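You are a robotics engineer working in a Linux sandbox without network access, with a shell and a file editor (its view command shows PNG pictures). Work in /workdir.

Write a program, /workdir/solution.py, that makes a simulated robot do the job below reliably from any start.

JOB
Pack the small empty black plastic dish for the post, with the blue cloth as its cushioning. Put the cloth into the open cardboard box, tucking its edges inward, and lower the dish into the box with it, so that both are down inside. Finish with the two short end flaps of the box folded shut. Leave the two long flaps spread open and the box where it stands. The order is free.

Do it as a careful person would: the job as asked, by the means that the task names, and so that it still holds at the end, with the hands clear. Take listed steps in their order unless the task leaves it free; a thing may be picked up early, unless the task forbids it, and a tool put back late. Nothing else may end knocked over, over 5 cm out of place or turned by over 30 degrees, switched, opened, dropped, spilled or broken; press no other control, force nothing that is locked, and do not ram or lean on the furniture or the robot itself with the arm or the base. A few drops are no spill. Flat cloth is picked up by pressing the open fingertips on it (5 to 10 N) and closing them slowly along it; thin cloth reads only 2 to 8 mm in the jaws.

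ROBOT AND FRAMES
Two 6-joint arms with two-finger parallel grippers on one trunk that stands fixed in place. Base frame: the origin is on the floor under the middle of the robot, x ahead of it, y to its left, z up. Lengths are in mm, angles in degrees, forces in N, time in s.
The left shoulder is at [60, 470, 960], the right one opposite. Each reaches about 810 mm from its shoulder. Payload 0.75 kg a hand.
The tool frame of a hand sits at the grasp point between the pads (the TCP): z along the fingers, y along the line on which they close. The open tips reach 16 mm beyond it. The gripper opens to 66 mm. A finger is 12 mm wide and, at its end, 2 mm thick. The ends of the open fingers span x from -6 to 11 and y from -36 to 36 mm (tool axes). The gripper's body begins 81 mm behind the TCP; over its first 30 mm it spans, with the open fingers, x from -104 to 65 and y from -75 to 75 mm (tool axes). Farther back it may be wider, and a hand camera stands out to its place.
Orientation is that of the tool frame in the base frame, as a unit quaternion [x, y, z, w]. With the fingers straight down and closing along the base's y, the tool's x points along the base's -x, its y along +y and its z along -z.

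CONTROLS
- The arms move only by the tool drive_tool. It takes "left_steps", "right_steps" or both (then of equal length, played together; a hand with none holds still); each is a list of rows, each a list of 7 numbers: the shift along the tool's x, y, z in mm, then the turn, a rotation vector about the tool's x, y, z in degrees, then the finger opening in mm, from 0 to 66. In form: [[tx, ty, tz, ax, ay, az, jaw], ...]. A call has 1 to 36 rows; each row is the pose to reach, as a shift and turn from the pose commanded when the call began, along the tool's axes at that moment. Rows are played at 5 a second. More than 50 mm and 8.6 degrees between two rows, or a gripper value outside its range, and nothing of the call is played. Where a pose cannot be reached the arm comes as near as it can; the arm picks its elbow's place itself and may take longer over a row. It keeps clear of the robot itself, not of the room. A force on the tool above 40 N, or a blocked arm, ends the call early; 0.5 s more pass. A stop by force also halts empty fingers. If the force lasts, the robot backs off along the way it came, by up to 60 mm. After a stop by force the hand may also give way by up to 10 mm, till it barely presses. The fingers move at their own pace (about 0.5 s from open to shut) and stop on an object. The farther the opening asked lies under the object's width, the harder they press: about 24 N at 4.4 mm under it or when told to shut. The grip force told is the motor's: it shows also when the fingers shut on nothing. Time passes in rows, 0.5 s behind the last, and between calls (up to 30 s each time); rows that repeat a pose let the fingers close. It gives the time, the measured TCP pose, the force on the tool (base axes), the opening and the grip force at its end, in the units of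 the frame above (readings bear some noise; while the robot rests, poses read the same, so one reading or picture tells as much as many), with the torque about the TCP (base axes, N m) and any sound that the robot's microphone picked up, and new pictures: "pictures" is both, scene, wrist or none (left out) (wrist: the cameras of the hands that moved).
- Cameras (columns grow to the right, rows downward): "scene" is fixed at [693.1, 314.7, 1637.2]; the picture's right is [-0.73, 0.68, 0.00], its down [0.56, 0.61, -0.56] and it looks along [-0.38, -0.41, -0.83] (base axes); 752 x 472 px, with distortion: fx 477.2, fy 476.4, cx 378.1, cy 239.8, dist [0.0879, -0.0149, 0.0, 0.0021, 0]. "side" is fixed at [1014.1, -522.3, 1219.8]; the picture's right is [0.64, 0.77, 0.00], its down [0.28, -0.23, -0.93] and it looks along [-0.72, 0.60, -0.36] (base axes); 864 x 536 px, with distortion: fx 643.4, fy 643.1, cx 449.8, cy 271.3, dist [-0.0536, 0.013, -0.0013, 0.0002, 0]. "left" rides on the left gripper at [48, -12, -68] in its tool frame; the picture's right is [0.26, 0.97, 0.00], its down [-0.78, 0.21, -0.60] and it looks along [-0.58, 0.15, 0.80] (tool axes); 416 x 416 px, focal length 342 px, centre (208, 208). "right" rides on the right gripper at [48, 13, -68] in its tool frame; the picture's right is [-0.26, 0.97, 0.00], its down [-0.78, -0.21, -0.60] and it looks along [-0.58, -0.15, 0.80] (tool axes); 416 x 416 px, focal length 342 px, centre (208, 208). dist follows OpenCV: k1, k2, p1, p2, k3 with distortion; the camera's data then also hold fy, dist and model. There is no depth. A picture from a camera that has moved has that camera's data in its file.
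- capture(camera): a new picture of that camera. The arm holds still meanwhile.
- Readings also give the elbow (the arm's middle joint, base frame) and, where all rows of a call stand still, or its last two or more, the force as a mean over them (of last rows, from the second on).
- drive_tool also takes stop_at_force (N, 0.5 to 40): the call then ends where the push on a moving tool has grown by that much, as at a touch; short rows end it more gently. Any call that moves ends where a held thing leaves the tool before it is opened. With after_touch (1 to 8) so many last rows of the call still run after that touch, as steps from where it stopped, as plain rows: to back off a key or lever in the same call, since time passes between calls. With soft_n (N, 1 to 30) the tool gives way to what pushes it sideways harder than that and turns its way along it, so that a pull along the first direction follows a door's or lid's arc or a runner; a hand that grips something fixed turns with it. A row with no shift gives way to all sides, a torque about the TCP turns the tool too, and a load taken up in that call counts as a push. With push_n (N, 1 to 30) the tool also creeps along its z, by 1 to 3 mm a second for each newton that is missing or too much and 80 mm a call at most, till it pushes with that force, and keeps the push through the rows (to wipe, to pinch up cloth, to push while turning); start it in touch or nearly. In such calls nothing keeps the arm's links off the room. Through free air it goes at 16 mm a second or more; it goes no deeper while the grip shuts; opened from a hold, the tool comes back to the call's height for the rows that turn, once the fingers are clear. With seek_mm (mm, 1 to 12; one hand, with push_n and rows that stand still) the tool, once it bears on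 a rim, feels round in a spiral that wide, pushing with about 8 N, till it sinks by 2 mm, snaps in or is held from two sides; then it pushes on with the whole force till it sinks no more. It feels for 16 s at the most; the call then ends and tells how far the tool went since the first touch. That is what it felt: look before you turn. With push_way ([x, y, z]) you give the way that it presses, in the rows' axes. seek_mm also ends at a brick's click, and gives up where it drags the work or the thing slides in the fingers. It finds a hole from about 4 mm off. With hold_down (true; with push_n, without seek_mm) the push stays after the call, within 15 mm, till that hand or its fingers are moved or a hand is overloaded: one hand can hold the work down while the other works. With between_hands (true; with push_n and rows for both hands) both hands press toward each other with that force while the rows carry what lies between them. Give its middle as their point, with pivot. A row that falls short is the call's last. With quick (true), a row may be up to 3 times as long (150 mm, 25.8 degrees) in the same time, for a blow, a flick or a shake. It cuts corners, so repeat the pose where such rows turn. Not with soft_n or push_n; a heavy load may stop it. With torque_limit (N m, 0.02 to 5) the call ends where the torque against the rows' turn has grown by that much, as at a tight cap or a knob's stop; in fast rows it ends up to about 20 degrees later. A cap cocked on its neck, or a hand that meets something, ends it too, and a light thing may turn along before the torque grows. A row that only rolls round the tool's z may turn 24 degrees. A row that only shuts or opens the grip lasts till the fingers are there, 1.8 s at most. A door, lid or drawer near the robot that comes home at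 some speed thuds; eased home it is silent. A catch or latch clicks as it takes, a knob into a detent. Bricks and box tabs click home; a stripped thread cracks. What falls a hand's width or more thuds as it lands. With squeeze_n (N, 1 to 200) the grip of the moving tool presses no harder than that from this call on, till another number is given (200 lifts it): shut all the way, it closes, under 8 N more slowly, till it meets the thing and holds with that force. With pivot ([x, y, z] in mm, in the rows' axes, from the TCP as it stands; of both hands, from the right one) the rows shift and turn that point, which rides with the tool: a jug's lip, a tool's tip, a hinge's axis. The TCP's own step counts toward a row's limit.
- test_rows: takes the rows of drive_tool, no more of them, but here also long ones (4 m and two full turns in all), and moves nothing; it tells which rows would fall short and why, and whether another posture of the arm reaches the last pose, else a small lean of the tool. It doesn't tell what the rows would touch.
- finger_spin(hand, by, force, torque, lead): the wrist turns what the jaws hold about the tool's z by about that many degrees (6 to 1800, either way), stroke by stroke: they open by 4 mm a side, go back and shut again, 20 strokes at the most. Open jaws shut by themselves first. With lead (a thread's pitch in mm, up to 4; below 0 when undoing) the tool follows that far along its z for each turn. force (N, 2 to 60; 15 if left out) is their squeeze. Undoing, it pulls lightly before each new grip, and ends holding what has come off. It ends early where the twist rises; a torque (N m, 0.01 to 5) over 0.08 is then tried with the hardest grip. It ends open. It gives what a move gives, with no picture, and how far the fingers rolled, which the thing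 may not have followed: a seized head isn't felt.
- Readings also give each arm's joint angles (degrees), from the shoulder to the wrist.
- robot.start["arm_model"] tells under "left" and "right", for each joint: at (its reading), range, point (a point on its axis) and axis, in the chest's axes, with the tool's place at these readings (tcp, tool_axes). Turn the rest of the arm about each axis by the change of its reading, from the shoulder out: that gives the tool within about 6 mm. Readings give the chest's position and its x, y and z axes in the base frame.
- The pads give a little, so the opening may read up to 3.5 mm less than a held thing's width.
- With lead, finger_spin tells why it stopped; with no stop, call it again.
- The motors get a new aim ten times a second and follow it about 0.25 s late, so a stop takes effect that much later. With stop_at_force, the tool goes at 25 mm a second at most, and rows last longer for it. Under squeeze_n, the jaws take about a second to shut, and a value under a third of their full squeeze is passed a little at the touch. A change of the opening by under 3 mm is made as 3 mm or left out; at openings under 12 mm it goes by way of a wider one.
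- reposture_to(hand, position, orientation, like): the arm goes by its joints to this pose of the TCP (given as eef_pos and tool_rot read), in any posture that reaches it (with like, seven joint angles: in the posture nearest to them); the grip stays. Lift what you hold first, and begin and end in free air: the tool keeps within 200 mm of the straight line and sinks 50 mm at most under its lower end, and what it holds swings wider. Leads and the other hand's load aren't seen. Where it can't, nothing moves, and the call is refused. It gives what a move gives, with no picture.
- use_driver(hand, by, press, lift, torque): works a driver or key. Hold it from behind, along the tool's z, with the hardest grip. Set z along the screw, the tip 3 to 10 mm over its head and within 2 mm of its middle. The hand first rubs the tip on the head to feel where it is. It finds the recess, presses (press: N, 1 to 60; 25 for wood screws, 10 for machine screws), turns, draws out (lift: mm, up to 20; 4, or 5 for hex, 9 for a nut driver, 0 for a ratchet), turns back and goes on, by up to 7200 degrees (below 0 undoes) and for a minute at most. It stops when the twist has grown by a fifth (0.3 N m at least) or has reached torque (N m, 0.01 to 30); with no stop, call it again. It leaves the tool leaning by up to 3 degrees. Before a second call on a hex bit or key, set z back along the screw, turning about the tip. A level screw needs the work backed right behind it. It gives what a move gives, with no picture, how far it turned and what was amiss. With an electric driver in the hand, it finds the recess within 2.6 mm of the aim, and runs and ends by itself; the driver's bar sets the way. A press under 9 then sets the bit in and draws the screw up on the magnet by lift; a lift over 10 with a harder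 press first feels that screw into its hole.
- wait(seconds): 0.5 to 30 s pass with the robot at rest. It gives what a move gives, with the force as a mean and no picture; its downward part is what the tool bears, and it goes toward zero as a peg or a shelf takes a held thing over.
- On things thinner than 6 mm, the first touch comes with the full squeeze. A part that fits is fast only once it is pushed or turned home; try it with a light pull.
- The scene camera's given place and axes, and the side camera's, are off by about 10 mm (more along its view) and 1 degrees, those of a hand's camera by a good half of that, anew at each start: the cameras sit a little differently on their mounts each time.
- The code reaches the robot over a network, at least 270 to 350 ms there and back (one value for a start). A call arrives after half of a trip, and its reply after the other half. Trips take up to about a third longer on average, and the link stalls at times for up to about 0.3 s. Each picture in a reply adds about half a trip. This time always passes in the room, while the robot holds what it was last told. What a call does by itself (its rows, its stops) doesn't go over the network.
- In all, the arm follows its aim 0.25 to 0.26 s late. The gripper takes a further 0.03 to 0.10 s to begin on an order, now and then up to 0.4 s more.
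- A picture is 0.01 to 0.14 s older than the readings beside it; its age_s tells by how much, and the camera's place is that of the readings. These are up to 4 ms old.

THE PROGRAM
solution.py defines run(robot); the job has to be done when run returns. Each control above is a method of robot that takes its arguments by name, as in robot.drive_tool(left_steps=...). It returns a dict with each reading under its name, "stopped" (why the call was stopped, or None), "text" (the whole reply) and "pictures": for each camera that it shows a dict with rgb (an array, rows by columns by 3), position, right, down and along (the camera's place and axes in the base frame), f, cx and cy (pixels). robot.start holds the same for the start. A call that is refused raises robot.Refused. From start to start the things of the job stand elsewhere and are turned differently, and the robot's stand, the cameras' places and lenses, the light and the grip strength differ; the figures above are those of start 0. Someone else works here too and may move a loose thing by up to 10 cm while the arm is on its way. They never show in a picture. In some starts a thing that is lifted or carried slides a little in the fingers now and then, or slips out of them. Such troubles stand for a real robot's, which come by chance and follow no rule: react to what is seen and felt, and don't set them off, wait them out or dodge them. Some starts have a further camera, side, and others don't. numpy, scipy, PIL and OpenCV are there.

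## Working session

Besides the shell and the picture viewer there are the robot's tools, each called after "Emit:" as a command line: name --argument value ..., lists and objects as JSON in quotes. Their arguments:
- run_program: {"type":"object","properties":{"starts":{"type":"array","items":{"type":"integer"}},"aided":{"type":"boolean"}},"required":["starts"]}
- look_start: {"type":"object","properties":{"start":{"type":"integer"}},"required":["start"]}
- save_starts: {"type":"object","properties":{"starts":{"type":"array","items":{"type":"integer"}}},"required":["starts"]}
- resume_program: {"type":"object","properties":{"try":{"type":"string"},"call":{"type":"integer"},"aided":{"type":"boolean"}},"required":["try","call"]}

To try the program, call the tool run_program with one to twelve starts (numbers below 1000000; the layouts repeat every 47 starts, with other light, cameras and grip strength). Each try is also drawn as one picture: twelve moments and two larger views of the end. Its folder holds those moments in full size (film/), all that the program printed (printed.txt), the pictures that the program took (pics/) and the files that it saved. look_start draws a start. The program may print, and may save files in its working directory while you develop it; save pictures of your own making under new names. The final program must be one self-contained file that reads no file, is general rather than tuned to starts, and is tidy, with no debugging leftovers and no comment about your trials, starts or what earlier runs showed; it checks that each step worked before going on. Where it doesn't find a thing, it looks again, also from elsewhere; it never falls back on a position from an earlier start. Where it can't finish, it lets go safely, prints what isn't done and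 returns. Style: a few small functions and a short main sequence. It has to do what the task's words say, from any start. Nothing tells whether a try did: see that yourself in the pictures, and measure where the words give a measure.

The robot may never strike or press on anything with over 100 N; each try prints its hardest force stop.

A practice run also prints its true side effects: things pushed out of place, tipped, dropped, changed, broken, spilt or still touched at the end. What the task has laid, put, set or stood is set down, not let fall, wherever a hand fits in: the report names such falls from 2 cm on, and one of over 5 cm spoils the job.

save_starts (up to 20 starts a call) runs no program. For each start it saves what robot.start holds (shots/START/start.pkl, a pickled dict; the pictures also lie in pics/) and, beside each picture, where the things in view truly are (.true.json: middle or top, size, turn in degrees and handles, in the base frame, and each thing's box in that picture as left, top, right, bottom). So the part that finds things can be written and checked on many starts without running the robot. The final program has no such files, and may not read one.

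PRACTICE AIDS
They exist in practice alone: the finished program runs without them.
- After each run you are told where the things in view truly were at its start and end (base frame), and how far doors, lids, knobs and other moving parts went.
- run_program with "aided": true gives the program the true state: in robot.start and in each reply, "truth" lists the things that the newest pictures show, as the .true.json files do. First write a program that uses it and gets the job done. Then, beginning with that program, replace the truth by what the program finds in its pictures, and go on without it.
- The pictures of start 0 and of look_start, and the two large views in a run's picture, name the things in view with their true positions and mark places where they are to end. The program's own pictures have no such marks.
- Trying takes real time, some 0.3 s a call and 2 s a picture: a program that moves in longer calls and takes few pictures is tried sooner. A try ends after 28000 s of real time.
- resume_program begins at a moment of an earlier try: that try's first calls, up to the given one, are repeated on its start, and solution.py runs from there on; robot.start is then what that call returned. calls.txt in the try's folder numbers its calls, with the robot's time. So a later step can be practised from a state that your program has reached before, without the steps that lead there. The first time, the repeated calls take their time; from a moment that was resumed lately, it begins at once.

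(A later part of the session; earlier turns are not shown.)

Emit:
run_program --starts '[119,121,123,117,128,129,131,134,135,136,138,139]' --aided true

```text
start 119: the program ran to its end; ended at 346 s after 120 calls; force stops 0; side effects: none; picture: runs/023_start119/film.png
truly, at the start (base frame, mm): wiping cloth middle [608.0, -143.0, 764.0], its own corners [[593.0, 47.0, 764.0], [424.0, -150.0, 765.0], [620.0, -324.0, 764.0], [790.0, -127.0, 765.0]], 100% lying open; box top [367.0, -42.0, 767.0], turned 34.0 degrees; small plastic tub middle [580.0, 192.0, 780.0], turned -101.0 degrees; left box flap middle [270.0, -106.0, 870.0], turned to -30.0 degrees (shut 90.0, open -12.0); right box flap middle [464.0, 22.0, 870.0], turned to -30.0 degrees (shut 90.0, open -12.0); front box flap middle [412.0, -110.0, 854.0], turned to -80.0 degrees (shut 90.0, open -12.0); rear box flap middle [322.0, 27.0, 854.0], turned to -80.0 degrees (shut 90.0, open -12.0); open cardboard box middle [367.0, -42.0, 804.0], turned 34.0 degrees
truly, at the end (base frame, mm): wiping cloth middle [360.0, -46.0, 782.0], its own corners [[367.0, -103.0, 771.0], [398.0, -17.0, 777.0], [438.0, 21.0, 770.0], [259.0, -58.0, 770.0]], 29% lying open; small plastic tub middle [343.0, -58.0, 814.0], turned 132.0 degrees; left box flap middle [301.0, -84.0, 848.0], turned to 90.0 degrees (shut 90.0, open -12.0); right box flap middle [425.0, -3.0, 850.0], turned to 86.6 degrees (shut 90.0, open -12.0); front box flap middle [408.0, -112.0, 854.0], turned to -80.0 degrees (shut 90.0, open -12.0)
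truly, parts that move: left box flap turns from 90 (shut) to -12 (open) degrees: -30 at the start, -30.1 to 90 on the way, 90 at the end; right box flap turns from 90 (shut) to -12 (open) degrees: -30 at the start, -30.1 to 86.6 on the way, 86.6 at the end; front box flap turns from 90 (shut) to -12 (open) degrees: -80 at the start, -80 to -80 on the way, -80 at the end; rear box flap turns from 90 (shut) to -12 (open) degrees: -80 at the start, -80 to -80 on the way, -80 at the end

start 121: the program ran to its end; ended at 231 s after 88 calls; force stops 1, the hardest at 40 N; side effects: none; picture: runs/023_start121/film.png
truly, at the start (base frame, mm): wiping cloth middle [608.0, -214.0, 764.0], its own corners [[593.0, -24.0, 764.0], [424.0, -221.0, 765.0], [620.0, -395.0, 764.0], [790.0, -198.0, 765.0]], 100% lying open; box top [410.0, -49.0, 767.0], turned 137.0 degrees; small plastic tub middle [539.0, 48.0, 780.0], turned 51.0 degrees; left box flap middle [494.0, -129.0, 870.0], turned to -30.0 degrees (shut 90.0, open -12.0); right box flap middle [326.0, 30.0, 870.0], turned to -30.0 degrees (shut 90.0, open -12.0); front box flap middle [466.0, 10.0, 854.0], turned to -80.0 degrees (shut 90.0, open -12.0); rear box flap middle [354.0, -109.0, 854.0], turned to -80.0 degrees (shut 90.0, open -12.0); open cardboard box middle [410.0, -49.0, 804.0], turned 137.0 degrees
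truly, at the end (base frame, mm): wiping cloth middle [405.0, -44.0, 786.0], its own corners [[415.0, -89.0, 769.0], [383.0, -2.0, 796.0], [366.0, 18.0, 770.0], [470.0, -73.0, 770.0]], 26% lying open; small plastic tub middle [418.0, -55.0, 818.0], turned 42.0 degrees; left box flap middle [463.0, -108.0, 848.0], turned to 90.0 degrees (shut 90.0, open -12.0); right box flap middle [364.0, 2.0, 850.0], turned to 87.4 degrees (shut 90.0, open -12.0); rear box flap middle [352.0, -108.0, 854.0], turned to -80.0 degrees (shut 90.0, open -12.0)
truly, parts that move: left box flap turns from 90 (shut) to -12 (open) degrees: -30 at the start, -30.1 to 90 on the way, 90 at the end; right box flap turns from 90 (shut) to -12 (open) degrees: -30 at the start, -30.1 to 90 on the way, 87.4 at the end; front box flap turns from 90 (shut) to -12 (open) degrees: -80 at the start, -80 to -80 on the way, -80 at the end; rear box flap turns from 90 (shut) to -12 (open) degrees: -80 at the start, -80 to -80 on the way, -80 at the end

start 123: the program ran to its end; ended at 222 s after 88 calls; force stops 0; side effects: none; picture: runs/023_start123/film.png
truly, at the start (base frame, mm): wiping cloth middle [608.0, -144.0, 764.0], its own corners [[593.0, 47.0, 764.0], [424.0, -150.0, 765.0], [620.0, -324.0, 764.0], [790.0, -128.0, 765.0]], 100% lying open; box top [419.0, -13.0, 767.0], turned 41.0 degrees; small plastic tub middle [585.0, 140.0, 780.0], turned -24.0 degrees; left box flap middle [331.0, -88.0, 870.0], turned to -30.0 degrees (shut 90.0, open -12.0); right box flap middle [507.0, 62.0, 870.0], turned to -30.0 degrees (shut 90.0, open -12.0); rear box flap middle [365.0, 50.0, 854.0], turned to -80.0 degrees (shut 90.0, open -12.0); front box flap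 middle [472.0, -75.0, 854.0], turned to -80.0 degrees (shut 90.0, open -12.0); open cardboard box middle [419.0, -13.0, 804.0], turned 41.0 degrees
truly, at the end (base frame, mm): wiping cloth middle [409.0, -15.0, 784.0], its own corners [[385.0, 27.0, 798.0], [344.0, -7.0, 772.0], [322.0, -25.0, 773.0], [475.0, 7.0, 770.0]], 28% lying open; box top [419.0, -13.0, 767.0], turned 40.0 degrees; small plastic tub middle [411.0, -21.0, 819.0], turned -57.0 degrees; left box flap middle [362.0, -60.0, 849.0], turned to 89.9 degrees (shut 90.0, open -12.0); right box flap middle [476.0, 35.0, 848.0], turned to 90.0 degrees (shut 90.0, open -12.0); rear box flap middle [367.0, 51.0, 854.0], turned to -80.0 degrees (shut 90.0, open -12.0)
truly, parts that move: left box flap turns from 90 (shut) to -12 (open) degrees: -30 at the start, -30.1 to 90 on the way, 89.9 at the end; right box flap turns from 90 (shut) to -12 (open) degrees: -30 at the start, -30.3 to 90 on the way, 90 at the end; rear box flap turns from 90 (shut) to -12 (open) degrees: -80 at the start, -80 to -80 on the way, -80 at the end; front box flap turns from 90 (shut) to -12 (open) degrees: -80 at the start, -80 to -80 on the way, -80 at the end

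start 117: the program ran to its end; ended at 219 s after 88 calls; force stops 0; side effects: none; picture: runs/023_start117/film.png
truly, at the start (base frame, mm): wiping cloth middle [573.0, -250.0, 764.0], its own corners [[558.0, -59.0, 764.0], [388.0, -256.0, 765.0], [585.0, -430.0, 764.0], [755.0, -234.0, 765.0]], 100% lying open; box top [351.0, -116.0, 767.0], turned 76.0 degrees; small plastic tub middle [519.0, 96.0, 780.0], turned -32.0 degrees; left box flap middle [323.0, -228.0, 870.0], turned to -30.0 degrees (shut 90.0, open -12.0); right box flap middle [378.0, -3.0, 870.0], turned to -30.0 degrees (shut 90.0, open -12.0); rear box flap middle [271.0, -97.0, 854.0], turned to -80.0 degrees (shut 90.0, open -12.0); front box flap middle [430.0, -135.0, 854.0], turned to -80.0 degrees (shut 90.0, open -12.0); open cardboard box middle [351.0, -116.0, 804.0], turned 76.0 degrees
truly, at the end (base frame, mm): wiping cloth middle [360.0, -118.0, 783.0], its own corners [[383.0, -190.0, 771.0], [390.0, -44.0, 775.0], [394.0, -38.0, 773.0], [338.0, -148.0, 769.0]], 28% lying open; small plastic tub middle [341.0, -111.0, 813.0], turned -16.0 degrees; left box flap middle [330.0, -192.0, 848.0], turned to 90.0 degrees (shut 90.0, open -12.0); right box flap middle [371.0, -50.0, 848.0], turned to 90.0 degrees (shut 90.0, open -12.0); front box flap middle [429.0, -143.0, 854.0], turned to -80.0 degrees (shut 90.0, open -12.0); rear box flap middle [272.0, -98.0, 854.0], turned to -80.0 degrees (shut 90.0, open -12.0); open cardboard box middle [350.0, -121.0, 804.0], turned 74.0 degrees
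truly, parts that move: left box flap turns from 90 (shut) to -12 (open) degrees: -30 at the start, -30.1 to 90 on the way, 90 at the end; right box flap turns from 90 (shut) to -12 (open) degrees: -30 at the start, -30.1 to 90 on the way, 90 at the end; rear box flap turns from 90 (shut) to -12 (open) degrees: -80 at the start, -80 to -80 on the way, -80 at the end; front box flap turns from 90 (shut) to -12 (open) degrees: -80 at the start, -80 to -80 on the way, -80 at the end

start 128: the program ran to its end; ended at 238 s after 88 calls; force stops 0; side effects: none; picture: runs/023_start128/film.png
truly, at the start (base frame, mm): wiping cloth middle [573.0, -179.0, 764.0], its own corners [[558.0, 12.0, 764.0], [388.0, -186.0, 765.0], [585.0, -360.0, 764.0], [755.0, -163.0, 765.0]], 100% lying open; box top [331.0, -64.0, 767.0], turned 25.0 degrees; small plastic tub middle [620.0, 76.0, 780.0], turned -33.0 degrees; left box flap middle [226.0, -113.0, 870.0], turned to -30.0 degrees (shut 90.0, open -12.0); right box flap middle [436.0, -14.0, 870.0], turned to -30.0 degrees (shut 90.0, open -12.0); rear box flap middle [296.0, 10.0, 854.0], turned to -80.0 degrees (shut 90.0, open -12.0); front box flap middle [366.0, -138.0, 854.0], turned to -80.0 degrees (shut 90.0, open -12.0); open cardboard box middle [331.0, -64.0, 804.0], turned 25.0 degrees
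truly, at the end (base frame, mm): wiping cloth middle [323.0, -73.0, 782.0], its own corners [[250.0, -127.0, 777.0], [403.0, -44.0, 770.0], [406.0, -40.0, 771.0], [261.0, -83.0, 769.0]], 32% lying open; small plastic tub middle [336.0, -80.0, 814.0], turned -66.0 degrees; left box flap middle [261.0, -95.0, 848.0], turned to 90.0 degrees (shut 90.0, open -12.0); right box flap middle [398.0, -38.0, 848.0], turned to 90.0 degrees (shut 90.0, open -12.0); front box flap middle [361.0, -142.0, 854.0], turned to -80.0 degrees (shut 90.0, open -12.0)
truly, parts that move: left box flap turns from 90 (shut) to -12 (open) degrees: -30 at the start, -30.1 to 90 on the way, 90 at the end; right box flap turns from 90 (shut) to -12 (open) degrees: -30 at the start, -30.2 to 90 on the way, 90 at the end; rear box flap turns from 90 (shut) to -12 (open) degrees: -80 at the start, -80 to -80 on the way, -80 at the end; front box flap turns from 90 (shut) to -12 (open) degrees: -80 at the start, -80 to -80 on the way, -80 at the end

start 129: the program ran to its end; ended at 132 s after 54 calls; force stops 0; side effects: none; picture: runs/023_start129/film.png
truly, at the start (base frame, mm): wiping cloth middle [608.0, -214.0, 764.0], its own corners [[593.0, -24.0, 764.0], [424.0, -221.0, 765.0], [620.0, -395.0, 764.0], [790.0, -198.0, 765.0]], 100% lying open; small plastic tub middle [544.0, 118.0, 780.0], turned 61.0 degrees; left box flap middle [349.0, -105.0, 870.0], turned to -30.0 degrees (shut 90.0, open -12.0); right box flap middle [508.0, 63.0, 870.0], turned to -30.0 degrees (shut 90.0, open -12.0); front box flap middle [488.0, -77.0, 854.0], turned to -80.0 degrees (shut 90.0, open -12.0); rear box flap middle [369.0, 35.0, 854.0], turned to -80.0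 degrees (shut 90.0, open -12.0); open cardboard box middle [429.0, -21.0, 804.0], turned 47.0 degrees
truly, at the end (base frame, mm): wiping cloth middle [416.0, -29.0, 789.0], its own corners [[419.0, 39.0, 771.0], [377.0, -74.0, 774.0], [371.0, -96.0, 773.0], [491.0, 15.0, 770.0]], 30% lying open; small plastic tub middle [544.0, 118.0, 780.0], turned 61.0 degrees; left box flap middle [348.0, -106.0, 870.0], turned to -30.1 degrees (shut 90.0, open -12.0); right box flap middle [508.0, 62.0, 870.0], turned to -30.1 degrees (shut 90.0, open -12.0)
truly, parts that move: left box flap turns from 90 (shut) to -12 (open) degrees: -30 at the start, -30.1 to -30 on the way, -30.1 at the end; right box flap turns from 90 (shut) to -12 (open) degrees: -30 at the start, -30.1 to -30 on the way, -30.1 at the end; front box flap turns from 90 (shut) to -12 (open) degrees: -80 at the start, -80 to -80 on the way, -80 at the end; rear box flap turns from 90 (shut) to -12 (open) degrees: -80 at the start, -80 to -80 on the way, -80 at the end

start 131: the program ran to its end; ended at 242 s after 90 calls; force stops 0; side effects: none; picture: runs/023_start131/film.png
truly, at the start (base frame, mm): wiping cloth middle [644.0, -179.0, 764.0], its own corners [[629.0, 12.0, 764.0], [459.0, -186.0, 765.0], [656.0, -360.0, 764.0], [826.0, -163.0, 765.0]], 100% lying open; box top [451.0, -13.0, 767.0], turned 72.0 degrees; small plastic tub middle [581.0, 141.0, 780.0], turned -51.0 degrees; left box flap middle [415.0, -123.0, 870.0], turned to -30.0 degrees (shut 90.0, open -12.0); right box flap middle [487.0, 97.0, 870.0], turned to -30.0 degrees (shut 90.0, open -12.0); rear box flap middle [373.0, 13.0, 854.0], turned to -80.0 degrees (shut 90.0, open -12.0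); front box flap middle [529.0, -38.0, 854.0], turned to -80.0 degrees (shut 90.0, open -12.0); open cardboard box middle [451.0, -13.0, 804.0], turned 72.0 degrees
truly, at the end (base frame, mm): wiping cloth middle [428.0, -74.0, 784.0], its own corners [[449.0, 34.0, 770.0], [383.0, -127.0, 770.0], [397.0, -125.0, 770.0], [475.0, -8.0, 769.0]], 26% lying open; box top [437.0, -44.0, 767.0], turned 69.0 degrees; small plastic tub middle [421.0, -51.0, 815.0], turned -18.0 degrees; left box flap middle [410.0, -113.0, 848.0], turned to 90.0 degrees (shut 90.0, open -12.0); right box flap middle [464.0, 25.0, 851.0], turned to 83.8 degrees (shut 90.0, open -12.0)
truly, parts that move: left box flap turns from 90 (shut) to -12 (open) degrees: -30 at the start, -30.1 to 90 on the way, 90 at the end; right box flap turns from 90 (shut) to -12 (open) degrees: -30 at the start, -30.1 to 90 on the way, 83.8 at the end; rear box flap turns from 90 (shut) to -12 (open) degrees: -80 at the start, -80 to -80 on the way, -80 at the end; front box flap turns from 90 (shut) to -12 (open) degrees: -80 at the start, -80 to -80 on the way, -80 at the end

start 134: the program ran to its end; ended at 252 s after 94 calls; force stops 0; side effects: none; picture: runs/023_start134/film.png
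truly, at the start (base frame, mm): wiping cloth middle [573.0, -250.0, 764.0], its own corners [[558.0, -59.0, 764.0], [388.0, -256.0, 765.0], [585.0, -430.0, 764.0], [755.0, -234.0, 765.0]], 100% lying open; box top [340.0, -115.0, 767.0], turned 18.0 degrees; small plastic tub middle [523.0, 83.0, 780.0], turned -166.0 degrees; left box flap middle [230.0, -151.0, 870.0], turned to -30.0 degrees (shut 90.0, open -12.0); right box flap middle [450.0, -80.0, 870.0], turned to -30.0 degrees (shut 90.0, open -12.0); rear box flap middle [315.0, -37.0, 854.0], turned to -80.0 degrees (shut 90.0, open -12.0); front box flap middle [365.0, -193.0, 854.0], turned to -80.0 degrees (shut 90.0, open -12.0); open cardboard box middle [340.0, -115.0, 804.0], turned 18.0 degrees
truly, at the end (base frame, mm): wiping cloth middle [352.0, -115.0, 783.0], its own corners [[396.0, -121.0, 770.0], [413.0, -128.0, 769.0], [428.0, -99.0, 770.0], [314.0, -103.0, 770.0]], 30% lying open; small plastic tub middle [360.0, -95.0, 814.0], turned 100.0 degrees; left box flap middle [280.0, -125.0, 848.0], turned to 90.0 degrees (shut 90.0, open -12.0); right box flap middle [426.0, -99.0, 848.0], turned to 90.0 degrees (shut 90.0, open -12.0); front box flap middle [367.0, -193.0, 854.0], turned to -80.0 degrees (shut 90.0, open -12.0); open cardboard box middle [353.0, -112.0, 804.0], turned 10.0 degrees; rear box flap middle [339.0, -31.0, 854.0], turned to -80.0 degrees (shut 90.0, open -12.0)
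truly, parts that move: left box flap turns from 90 (shut) to -12 (open) degrees: -30 at the start, -30.1 to 90 on the way, 90 at the end; right box flap turns from 90 (shut) to -12 (open) degrees: -30 at the start, -30.1 to 90 on the way, 90 at the end; rear box flap turns from 90 (shut) to -12 (open) degrees: -80 at the start, -80 to -80 on the way, -80 at the end; front box flap turns from 90 (shut) to -12 (open) degrees: -80 at the start, -80 to -80 on the way, -80 at the end

start 135: the program ran to its end; ended at 226 s after 95 calls; force stops 0; side effects: none; picture: runs/023_start135/film.png
truly, at the start (base frame, mm): wiping cloth middle [582.0, 328.0, 764.0], its own corners [[436.0, 453.0, 764.0], [456.0, 193.0, 765.0], [718.0, 209.0, 764.0], [699.0, 468.0, 765.0]], 100% lying open; box top [330.0, 263.0, 767.0], turned -123.0 degrees; small plastic tub middle [348.0, 542.0, 780.0], turned 3.0 degrees; left box flap middle [393.0, 360.0, 870.0], turned to -30.0 degrees (shut 90.0, open -12.0); right box flap middle [267.0, 166.0, 870.0], turned to -30.0 degrees (shut 90.0, open -12.0); rear box flap middle [399.0, 218.0, 854.0], turned to -80.0 degrees (shut 90.0, open -12.0); front box flap middle [261.0, 308.0, 854.0], turned to -80.0 degrees (shut 90.0, open -12.0); open cardboard box middle [330.0, 263.0, 804.0], turned -123.0 degrees
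truly, at the end (base frame, mm): wiping cloth middle [339.0, 270.0, 787.0], its own corners [[398.0, 335.0, 770.0], [285.0, 216.0, 770.0], [354.0, 247.0, 777.0], [395.0, 298.0, 785.0]], 25% lying open; box top [329.0, 262.0, 767.0], turned -123.0 degrees; small plastic tub middle [314.0, 262.0, 813.0], turned -37.0 degrees; left box flap middle [370.0, 324.0, 848.0], turned to 90.0 degrees (shut 90.0, open -12.0); right box flap middle [288.0, 201.0, 848.0], turned to 90.0 degrees (shut 90.0, open -12.0); front box flap middle [260.0, 308.0, 854.0], turned to -80.0 degrees (shut 90.0, open -12.0); rear box flap middle [397.0, 217.0, 854.0], turned to -80.0 degrees (shut 90.0, open -12.0); open cardboard box middle [329.0, 262.0, 804.0], turned -123.0 degrees
truly, parts that move: left box flap turns from 90 (shut) to -12 (open) degrees: -30 at the start, -30.4 to 90 on the way, 90 at the end; right box flap turns from 90 (shut) to -12 (open) degrees: -30 at the start, -30.1 to 90 on the way, 90 at the end; rear box flap turns from 90 (shut) to -12 (open) degrees: -80 at the start, -80 to -80 on the way, -80 at the end; front box flap turns from 90 (shut) to -12 (open) degrees: -80 at the start, -80 to -80 on the way, -80 at the end

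start 136: the program ran to its end; ended at 283 s after 102 calls; force stops 0; side effects: none; picture: runs/023_start136/film.png
truly, at the start (base frame, mm): wiping cloth middle [608.0, -214.0, 764.0], its own corners [[593.0, -24.0, 764.0], [424.0, -221.0, 765.0], [620.0, -395.0, 764.0], [790.0, -198.0, 765.0]], 100% lying open; box top [417.0, -38.0, 767.0], turned 18.0 degrees; small plastic tub middle [598.0, 118.0, 780.0], turned -115.0 degrees; left box flap middle [307.0, -75.0, 870.0], turned to -30.0 degrees (shut 90.0, open -12.0); right box flap middle [527.0, -2.0, 870.0], turned to -30.0 degrees (shut 90.0, open -12.0); rear box flap middle [391.0, 40.0, 854.0], turned to -80.0 degrees (shut 90.0, open -12.0); front box flap middle [443.0, -116.0, 854.0], turned to -80.0 degrees (shut 90.0, open -12.0); open cardboard box middle [417.0, -38.0, 804.0], turned 18.0 degrees
truly, at the end (base frame, mm): wiping cloth middle [433.0, -35.0, 784.0], its own corners [[531.0, -12.0, 770.0], [356.0, 5.0, 771.0], [346.0, -54.0, 770.0], [495.0, -47.0, 770.0]], 29% lying open; box top [435.0, -29.0, 767.0], turned 14.0 degrees; small plastic tub middle [433.0, -24.0, 817.0], turned -77.0 degrees; left box flap middle [364.0, -47.0, 848.0], turned to 90.0 degrees (shut 90.0, open -12.0); right box flap middle [507.0, -12.0, 848.0], turned to 90.0 degrees (shut 90.0, open -12.0); front box flap middle [455.0, -109.0, 854.0], turned to -80.0 degrees (shut 90.0, open -12.0)
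truly, parts that move: left box flap turns from 90 (shut) to -12 (open) degrees: -30 at the start, -30.1 to 90 on the way, 90 at the end; right box flap turns from 90 (shut) to -12 (open) degrees: -30 at the start, -30.2 to 90 on the way, 90 at the end; rear box flap turns from 90 (shut) to -12 (open) degrees: -80 at the start, -80 to -80 on the way, -80 at the end; front box flap turns from 90 (shut) to -12 (open) degrees: -80 at the start, -80 to -80 on the way, -80 at the end

start 138: the program ran to its end; ended at 241 s after 94 calls; force stops 0; side effects: none; picture: runs/023_start138/film.png
truly, at the start (base frame, mm): wiping cloth middle [573.0, -250.0, 764.0], its own corners [[558.0, -59.0, 764.0], [388.0, -256.0, 765.0], [585.0, -430.0, 764.0], [755.0, -234.0, 765.0]], 100% lying open; box top [342.0, -94.0, 767.0], turned -122.0 degrees; small plastic tub middle [587.0, 30.0, 780.0], turned 37.0 degrees; left box flap middle [404.0, 4.0, 870.0], turned to -30.0 degrees (shut 90.0, open -12.0); right box flap middle [279.0, -192.0, 870.0], turned to -30.0 degrees (shut 90.0, open -12.0); front box flap middle [272.0, -50.0, 854.0], turned to -80.0 degrees (shut 90.0, open -12.0); rear box flap middle [411.0, -138.0, 854.0], turned to -80.0 degrees (shut 90.0, open -12.0); open cardboard box middle [342.0, -94.0, 804.0], turned -122.0 degrees
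truly, at the end (base frame, mm): small plastic tub middle [321.0, -100.0, 818.0], turned -11.0 degrees; left box flap middle [364.0, -24.0, 849.0], turned to 88.0 degrees (shut 90.0, open -12.0); right box flap middle [294.0, -155.0, 848.0], turned to 90.0 degrees (shut 90.0, open -12.0); rear box flap middle [401.0, -128.0, 854.0], turned to -80.0 degrees (shut 90.0, open -12.0); front box flap middle [257.0, -51.0, 854.0], turned to -80.0 degrees (shut 90.0, open -12.0)
truly, parts that move: left box flap turns from 90 (shut) to -12 (open) degrees: -30 at the start, -30.3 to 88 on the way, 88 at the end; right box flap turns from 90 (shut) to -12 (open) degrees: -30 at the start, -30.1 to 90 on the way, 90 at the end; front box flap turns from 90 (shut) to -12 (open) degrees: -80 at the start, -80 to -80 on the way, -80 at the end; rear box flap turns from 90 (shut) to -12 (open) degrees: -80 at the start, -80 to -80 on the way, -80 at the end

start 139: the program ran to its end; ended at 256 s after 87 calls; force stops 0; side effects: none; picture: runs/023_start139/film.png
truly, at the start (base frame, mm): wiping cloth middle [582.0, 229.0, 764.0], its own corners [[436.0, 353.0, 764.0], [456.0, 93.0, 765.0], [718.0, 109.0, 764.0], [699.0, 369.0, 765.0]], 100% lying open; box top [329.0, 175.0, 767.0], turned -62.0 degrees; small plastic tub middle [471.0, 444.0, 780.0], turned 118.0 degrees; left box flap middle [274.0, 277.0, 870.0], turned to -30.0 degrees (shut 90.0, open -12.0); right box flap middle [384.0, 73.0, 870.0], turned to -30.0 degrees (shut 90.0, open -12.0); rear box flap middle [401.0, 214.0, 854.0], turned to -80.0 degrees (shut 90.0, open -12.0); front box flap middle [257.0, 136.0, 854.0], turned to -80.0 degrees (shut 90.0, open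 -12.0); open cardboard box middle [329.0, 175.0, 804.0], turned -62.0 degrees
truly, at the end (base frame, mm): wiping cloth middle [342.0, 164.0, 783.0], its own corners [[354.0, 79.0, 770.0], [318.0, 245.0, 770.0], [283.0, 222.0, 770.0], [336.0, 74.0, 771.0]], 30% lying open; box top [333.0, 175.0, 767.0], turned -57.0 degrees; small plastic tub middle [339.0, 182.0, 813.0], turned -149.0 degrees; left box flap middle [293.0, 238.0, 848.0], turned to 90.0 degrees (shut 90.0, open -12.0); right box flap middle [373.0, 113.0, 849.0], turned to 88.8 degrees (shut 90.0, open -12.0); rear box flap middle [402.0, 219.0, 854.0], turned to -80.0 degrees (shut 90.0, open -12.0); front box flap middle [264.0, 131.0, 854.0], turned to -80.0 degrees (shut 90.0, open -12.0); open cardboard box middle [333.0, 175.0, 804.0], turned -57.0 degrees
truly, parts that move: left box flap turns from 90 (shut) to -12 (open) degrees: -30 at the start, -30.2 to 90 on the way, 90 at the end; right box flap turns from 90 (shut) to -12 (open) degrees: -30 at the start, -30.1 to 90 on the way, 88.8 at the end; rear box flap turns from 90 (shut) to -12 (open) degrees: -80 at the start, -80 to -80 on the way, -80 at the end; front box flap turns from 90 (shut) to -12 (open) degrees: -80 at the start, -80 to -80 on the way, -80 at the end
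```

```bash
cd /workdir; ls runs | tail -30; ls src dev; wc -l src/*
```

```text
021_start73
021_start75
021_start78
021_start81
021_start84
021_start87
022_start107
022_start112
022_start114
022_start116
022_start117
022_start119
022_start121
022_start122
022_start123
022_start125
022_start127
022_start87
023_start117
023_start119
023_start121
023_start123
023_start128
023_start129
023_start131
023_start134
023_start135
023_start136
023_start138
023_start139
dev:
an1.py
an2.py
an3.py
an4.py
an5.py
an6.py
an7.py
base.py
beds.png
beds.py
build.sh
debug.py
e1.py
e2.py
e3.py
e4.py
key.py
kin.py
lib0.py
lib1.py
logs.py
m.png
m1.png
m2.png
mont.py
sum.py
t1.py
t10.py
t11.py
t12.py
t13.py
t14.py
t15.py
t16.py
t17.py
t18.py
t19.py
t2.py
t20.py
t21.py
t22.py
t23.py
t24.py
t25.py
t26.py
t3.py
t4.py
t5.py
t6.py
t7.py
t8.py
t9.py
tab.py
tl.py
v1.py
v2.py
v3.py
v4.py
v5.py
v6.py
v7.py
v8.py
vis0.py
x1.py
x2.py

src:
p1.py
p2.py
p2b.py
p3.py
p4.py
p5.py
  141 src/p1.py
  129 src/p2.py
  118 src/p2b.py
  188 src/p3.py
  134 src/p4.py
  281 src/p5.py
  991 total
```

```bash
cd /workdir; cat src/p1* src/p2.py
```

```text
"""Pack the cloth and the dish into the cardboard box and fold its short flaps shut.

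Lengths are in mm and angles in degrees. A pose is a 4 x 4 matrix.
"""
from contextlib import suppress
from functools import lru_cache, partial
from itertools import product

import cv2
import numpy as np
from numpy.linalg import inv, norm
from scipy.optimize import least_squares
from scipy.spatial import ConvexHull
from scipy.spatial.transform import Rotation

X, Y, Z = np.eye(3)
TABLE = 761.0                                   # height of the work top
TRAVEL = TABLE + 220                            # an empty hand clears everything here
BOX_X, BOX_Y, FLOOR, RIM = 101.0, 55.0, 6.0, 86.0   # inside of the box, from its foot
FLAP, FLAP_OPEN, FLAP_SHUT = 54.5, -30.0, 90.0  # length and angles from upright
DISH_X, DISH_Y, DISH_Z, TAPER = 61.0, 39.0, 38.0, 10.0
CLOTH = 260.0                                   # its side
SHOULDERS = {"left": np.array([60.0, 470.0, 960.0]), "right": np.array([60.0, -470.0, 960.0])}
UPPER_ARM, FOREARM, HAND = 305.9, 300.0, 199.7
STRETCH = 583.0                                 # farthest from shoulder to wrist
TIP, WIDE = 16.0, 66.0                          # fingertips beyond the TCP, full opening


class Mishap(Exception):
    """Something went wrong that another attempt may put right."""


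# Geometry

def shift(x=0.0, y=0.0, z=0.0):
    pose = np.eye(4)
    pose[:3, 3] = x, y, z
    return pose


def turn(axis, angle=1.0):
    pose = np.eye(4)
    pose[:3, :3] = cv2.Rodrigues(np.radians(np.multiply(axis, float(angle))))[0]
    return pose


def turn_vector(pose):
    return Rotation.from_matrix(pose[:3, :3]).as_rotvec(degrees=True)


def turned_in_place(pose, vector):
    return shift(*pose[:3, 3]) @ turn(vector) @ shift(*-pose[:3, 3]) @ pose


def on_table(x, y, yaw=0.0):
    return shift(x, y, TABLE) @ turn(Z, yaw)


def apply(pose, points):
    return np.asarray(points) @ pose[:3, :3].T + pose[:3, 3]


def apart(first, second):
    return norm((first - second)[:3, 3])


def bearing(vector):
    return np.degrees(np.arctan2(vector[1], vector[0]))


DOWN = turn(Y, 180)                             # fingers straight down


# Shapes, each a list of convex point sets in the thing's own frame

def rectangle(x0, x1, y0, y1, z=0.0):
    return np.array([(x0, y0, z), (x1, y0, z), (x1, y1, z), (x0, y1, z)], float)


def hinge(side):
    """Frame of a flap's hinge (side 0 or 180: short, 90 or 270: long): y along it, x into the box, z up."""
    return turn(Z, side) @ shift(-BOX_Y if side % 180 else -BOX_X, 0, RIM)


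def flap_plate(frame, angle, half_width):
    return apply(frame @ turn(Y, angle - 90), rectangle(0, FLAP, -half_width, half_width))


def box_plates(flaps):
    """Long flaps, short flaps at their angles (None leaves one out), walls and floor."""
    floor = rectangle(-BOX_X, BOX_X, -BOX_Y, BOX_Y, FLOOR)
    top = floor + (RIM - FLOOR) * Z
    longs = [flap_plate(hinge(side) @ shift(z=3), -80, BOX_X + 2) for side in (90, 270)]
    shorts = [flap_plate(hinge(end), angle, BOX_Y - 1) for end, angle in flaps.items() if angle is not None]
    walls = [(floor[i - 1], floor[i], top[i], top[i - 1]) for i in range(4)]
    return np.array(longs + shorts + walls + [floor])


def rounded(half_x, half_y, radius, z):
    angles = np.radians([quarter + a for quarter in (0, 90, 180, 270) for a in (1, 23, 45, 67, 89)])
    arc = np.c_[np.cos(angles), np.sin(angles)]
    return np.c_[np.sign(arc) * (half_x - radius, half_y - radius) + radius * arc, np.full(len(arc), z)]


OPENING = [rectangle(-BOX_X, BOX_X, -BOX_Y, BOX_Y, RIM)]
DISH_SHAPE = [np.r_[rounded(DISH_X, DISH_Y, 16, DISH_Z), rounded(DISH_X - 8, DISH_Y - 8, 10, 0)]]
DISH_FLOOR = [rounded(DISH_X - 14, DISH_Y - 14, 8, 0)]      # glossy, so not always dark


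def hand_shape(jaw):
    """Fingers, gripper body, both hand cameras and wrist, each between two rectangles."""
    parts = []
    for side in (1, -1):
        inner = side * jaw / 2
        root = rectangle(-18, 29, inner, inner + side * 24, -45)
        parts += [(rectangle(-4, 8, inner, inner + side * 3, TIP), root), (root, root - 34 * Z)]
    for outline, front, back in (((-22, 27, -75, 75), -79, -100), ((30, 66, -30, 30), -60, -100),
                                 ((-112, -25, -27, 27), -90, -135), ((-35, 35, -35, 35), -98, -222)):
        parts.append((rectangle(*outline, front), rectangle(*outline, back)))
    return [np.concatenate(part) for part in parts]


def along(start, end, spacing):
    return np.linspace(start, end, int(norm(end - start) / spacing) + 2)


def dotted(plates):
    """Points all over some rectangular plates."""
    return np.concatenate([along(p, p + d - a, 8) for a, b, _, d in plates for p in along(a, b, 8)])


@lru_cache(maxsize=None)
def hand_planes(jaw):
    return np.array([ConvexHull(part).equations for part in hand_shape(jaw)]), np.concatenate(hand_shape(jaw))


def room(pose, jaw, obstacles):
    """How far the hand keeps from the obstacle points and from the table; negative in a collision."""
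    planes, corners = hand_planes(jaw)
    gaps = planes[..., :3] @ apply(inv(pose), obstacles).T + planes[..., 3:]
    return min(gaps.max(axis=1).min(), apply(pose, corners[corners[:, 2] < 0])[:, 2].min() - TABLE)


# Seeing

CELL = 3.0
GRID = np.stack(np.broadcast_arrays(np.arange(90, 1000, CELL)[:, None], np.arange(-750, 750, CELL), TABLE), -1)
REACH = np.min([norm((GRID - shoulder)[..., :2], axis=2) for shoulder in SHOULDERS.values()], axis=0)


class View:
    """One picture, with the robot masked out, its colours balanced, and a view from above."""

    def __init__(self, picture, robot_shape):
        self.pose = shift(*picture["position"])
        axes = np.transpose([picture["right"], picture["down"], picture["along"]])
        self.pose[:3, :3] = Rotation.from_matrix(axes).as_matrix()
        self.focal = np.array([picture["f"], picture.get("fy", picture["f"])])
        self.centre = np.array([picture["cx"], picture["cy"]]) - 0.5
        self.lens = picture.get("dist", np.zeros(5))
        logs = np.log(cv2.GaussianBlur(picture["rgb"].astype(np.float32), (0, 0), 1) + 10)
        self.light = logs.mean(axis=2)
        robot = self.silhouette(robot_shape) > 0
        self.free = 1 - cv2.dilate(np.uint8(robot), np.ones((31, 31)))
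        grey = robot & (self.light <= np.median(self.light[robot])) if robot.any() else self.free > 0
        self.warmth = logs[..., 0] - logs[..., 2]
        self.warmth -= np.median(self.warmth[grey])

    def project(self, points, pose=None):
        """Pixels of these points; those behind the camera land far outside the picture."""
        local = apply(inv(self.pose if pose is None else pose), points)
        x, y = np.moveaxis(local[..., :2] / np.maximum(local[..., 2:], 1), -1, 0)
        k1, k2, p1, p2 = self.lens[:4]
        r2 = np.minimum(x * x + y * y, 1.5)
        gain = 1 + k1 * r2 + k2 * r2 * r2
        bent = np.stack([x * gain + 2 * p1 * x * y + p2 * (r2 + 2 * x * x),
                         y * gain + 2 * p2 * x * y + p1 * (r2 + 2 * y * y)], -1)
        return np.where(local[..., 2:] > 1, np.clip(bent * self.focal + self.centre, -9999, 9999), -9999)

    def silhouette(self, shape):
        outlines = [self.project(part) for part in shape]
        return filled(self.light.shape, [pixels for pixels in outlines if (pixels > -9999).all()])

    def hide(self, shape):
        self.free = self.free * (1 - self.silhouette(shape))

    def sample(self, image, points):
        pixels = self.project(points).astype(np.float32)
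        return cv2.remap(image.astype(np.float32), pixels, None, cv2.INTER_LINEAR)

    def from_above(self, image):
        """The image thrown on the table's cells, as far as the camera sees them steeply enough."""
        eye = self.pose[:3, 3]
        return self.sample(image, GRID) * (norm((GRID - eye)[..., :2], axis=2) < 2.5 * (eye[2] - TABLE))

    def card(self):
        return np.clip((self.warmth - 0.25) / 0.2, 0, 1)

    def blue(self):
        return np.clip((-self.warmth - 0.15) / 0.2, 0, 1)

    def neutral(self):
        return np.abs(self.warmth) < 0.18

    def dark(self):
        bright = np.percentile(self.light, 80)
        return np.clip((bright - 0.2 - self.light) / 0.7, 0, 1) * np.clip(1.5 - np.abs(self.warmth) / 0.15, 0, 1)


def filled(size, outlines):
    mask = np.zeros(size, np.uint8)
    for outline in outlines:
        cv2.fillConvexPoly(mask, cv2.convexHull(np.int32(np.round(outline * 8))), 1, shift=3)
    return mask


def stencil(view, shape, hollow, pose):
    """The shape less its hollow, as the camera throws it on the table, and a ring around it."""
    eye = view.pose[:3, 3]

    def thrown(part):
        rays = apply(pose, part) - eye
        return (eye + rays * (TABLE - eye[2]) / rays[:, 2:] - pose[:3, 3])[:, 1::-1] / CELL

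    half = int(min(np.abs(thrown(np.concatenate(shape))).max(), 200)) + 8
    body, hole = (filled((2 * half + 1,) * 2, [thrown(part) + half for part in parts]) for parts in (shape, hollow))
    ring = cv2.dilate(body, cv2.getStructuringElement(cv2.MORPH_ELLIPSE, (13, 13))) - body
    return body * (1 - hole), ring


def agreement(colour, seen, masks):
    """For each place: how clearly the colour fills the first mask and not the second (up to 1)."""
    stats = []
    for mask in masks:
        weight, total, squares = (cv2.filter2D(seen * colour ** power, -1, np.float32(mask) / max(mask.sum(), 1),
                                               borderType=cv2.BORDER_CONSTANT) for power in range(3))
        weight = np.maximum(weight, 1e-3)
        stats.append((weight, total / weight, np.maximum(squares / weight - (total / weight) ** 2, 0)))
    (seen_in, mean_in, spread_in), (seen_out, mean_out, spread_out) = stats
    step = (mean_in - mean_out) / 2
    coverage = np.minimum(seen_in, seen_out)
    return step / np.sqrt(step ** 2 + (spread_in + spread_out) / 2 + 0.03) * np.minimum(coverage * 3, coverage ** 0.15)


def match(view, colour, shape, hollow, allowed, yaw=None):
    """Best score and pose for a shape of this colour; allowed weighs the cells of the table."""
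    top, seen = view.from_above(colour), view.from_above(view.free)
    eye, points = view.pose[:3, 3], np.concatenate(shape)
    scale = (eye[2] - TABLE) / (eye[2] - TABLE - 0.7 * points[:, 2].max())
    lump = cv2.GaussianBlur(top * seen, (0, 0), norm(points[:, :2], axis=1).max() / CELL / 2) * allowed
    spot, score = GRID[np.unravel_index(lump.argmax(), lump.shape)][:2], 0.0
    for turns in (range(0, 180, 20), range(0, 180, 12), range(-6, 7, 3)) if yaw is None else [[0]] * 4:
        found = []
        for angle in np.add(turns, yaw or 0):
            scores = allowed * agreement(top, seen, stencil(view, shape, hollow, on_table(*spot, angle)))
            found.append((scores.max(), angle, *GRID[np.unravel_index(scores.argmax(), scores.shape)][:2]))
        score, yaw, *place = max(found)
        spot = spot + (place - spot) / scale
    return score, on_table(*spot, yaw)


def largest_blob(mask, thinnest):
    solid = cv2.morphologyEx(np.uint8(mask), cv2.MORPH_OPEN, np.ones((thinnest, thinnest)))
    _, labels, stats, _ = cv2.connectedComponentsWithStats(solid)
    return (labels == np.r_[0, stats[1:, cv2.CC_STAT_AREA]].argmax()) & (solid > 0)


def blue_patch(view):
    """The cells of the table that the cloth covers."""
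    return largest_blob((view.from_above(view.blue() * view.free) > 0.5) & (REACH < 980), 7)
```

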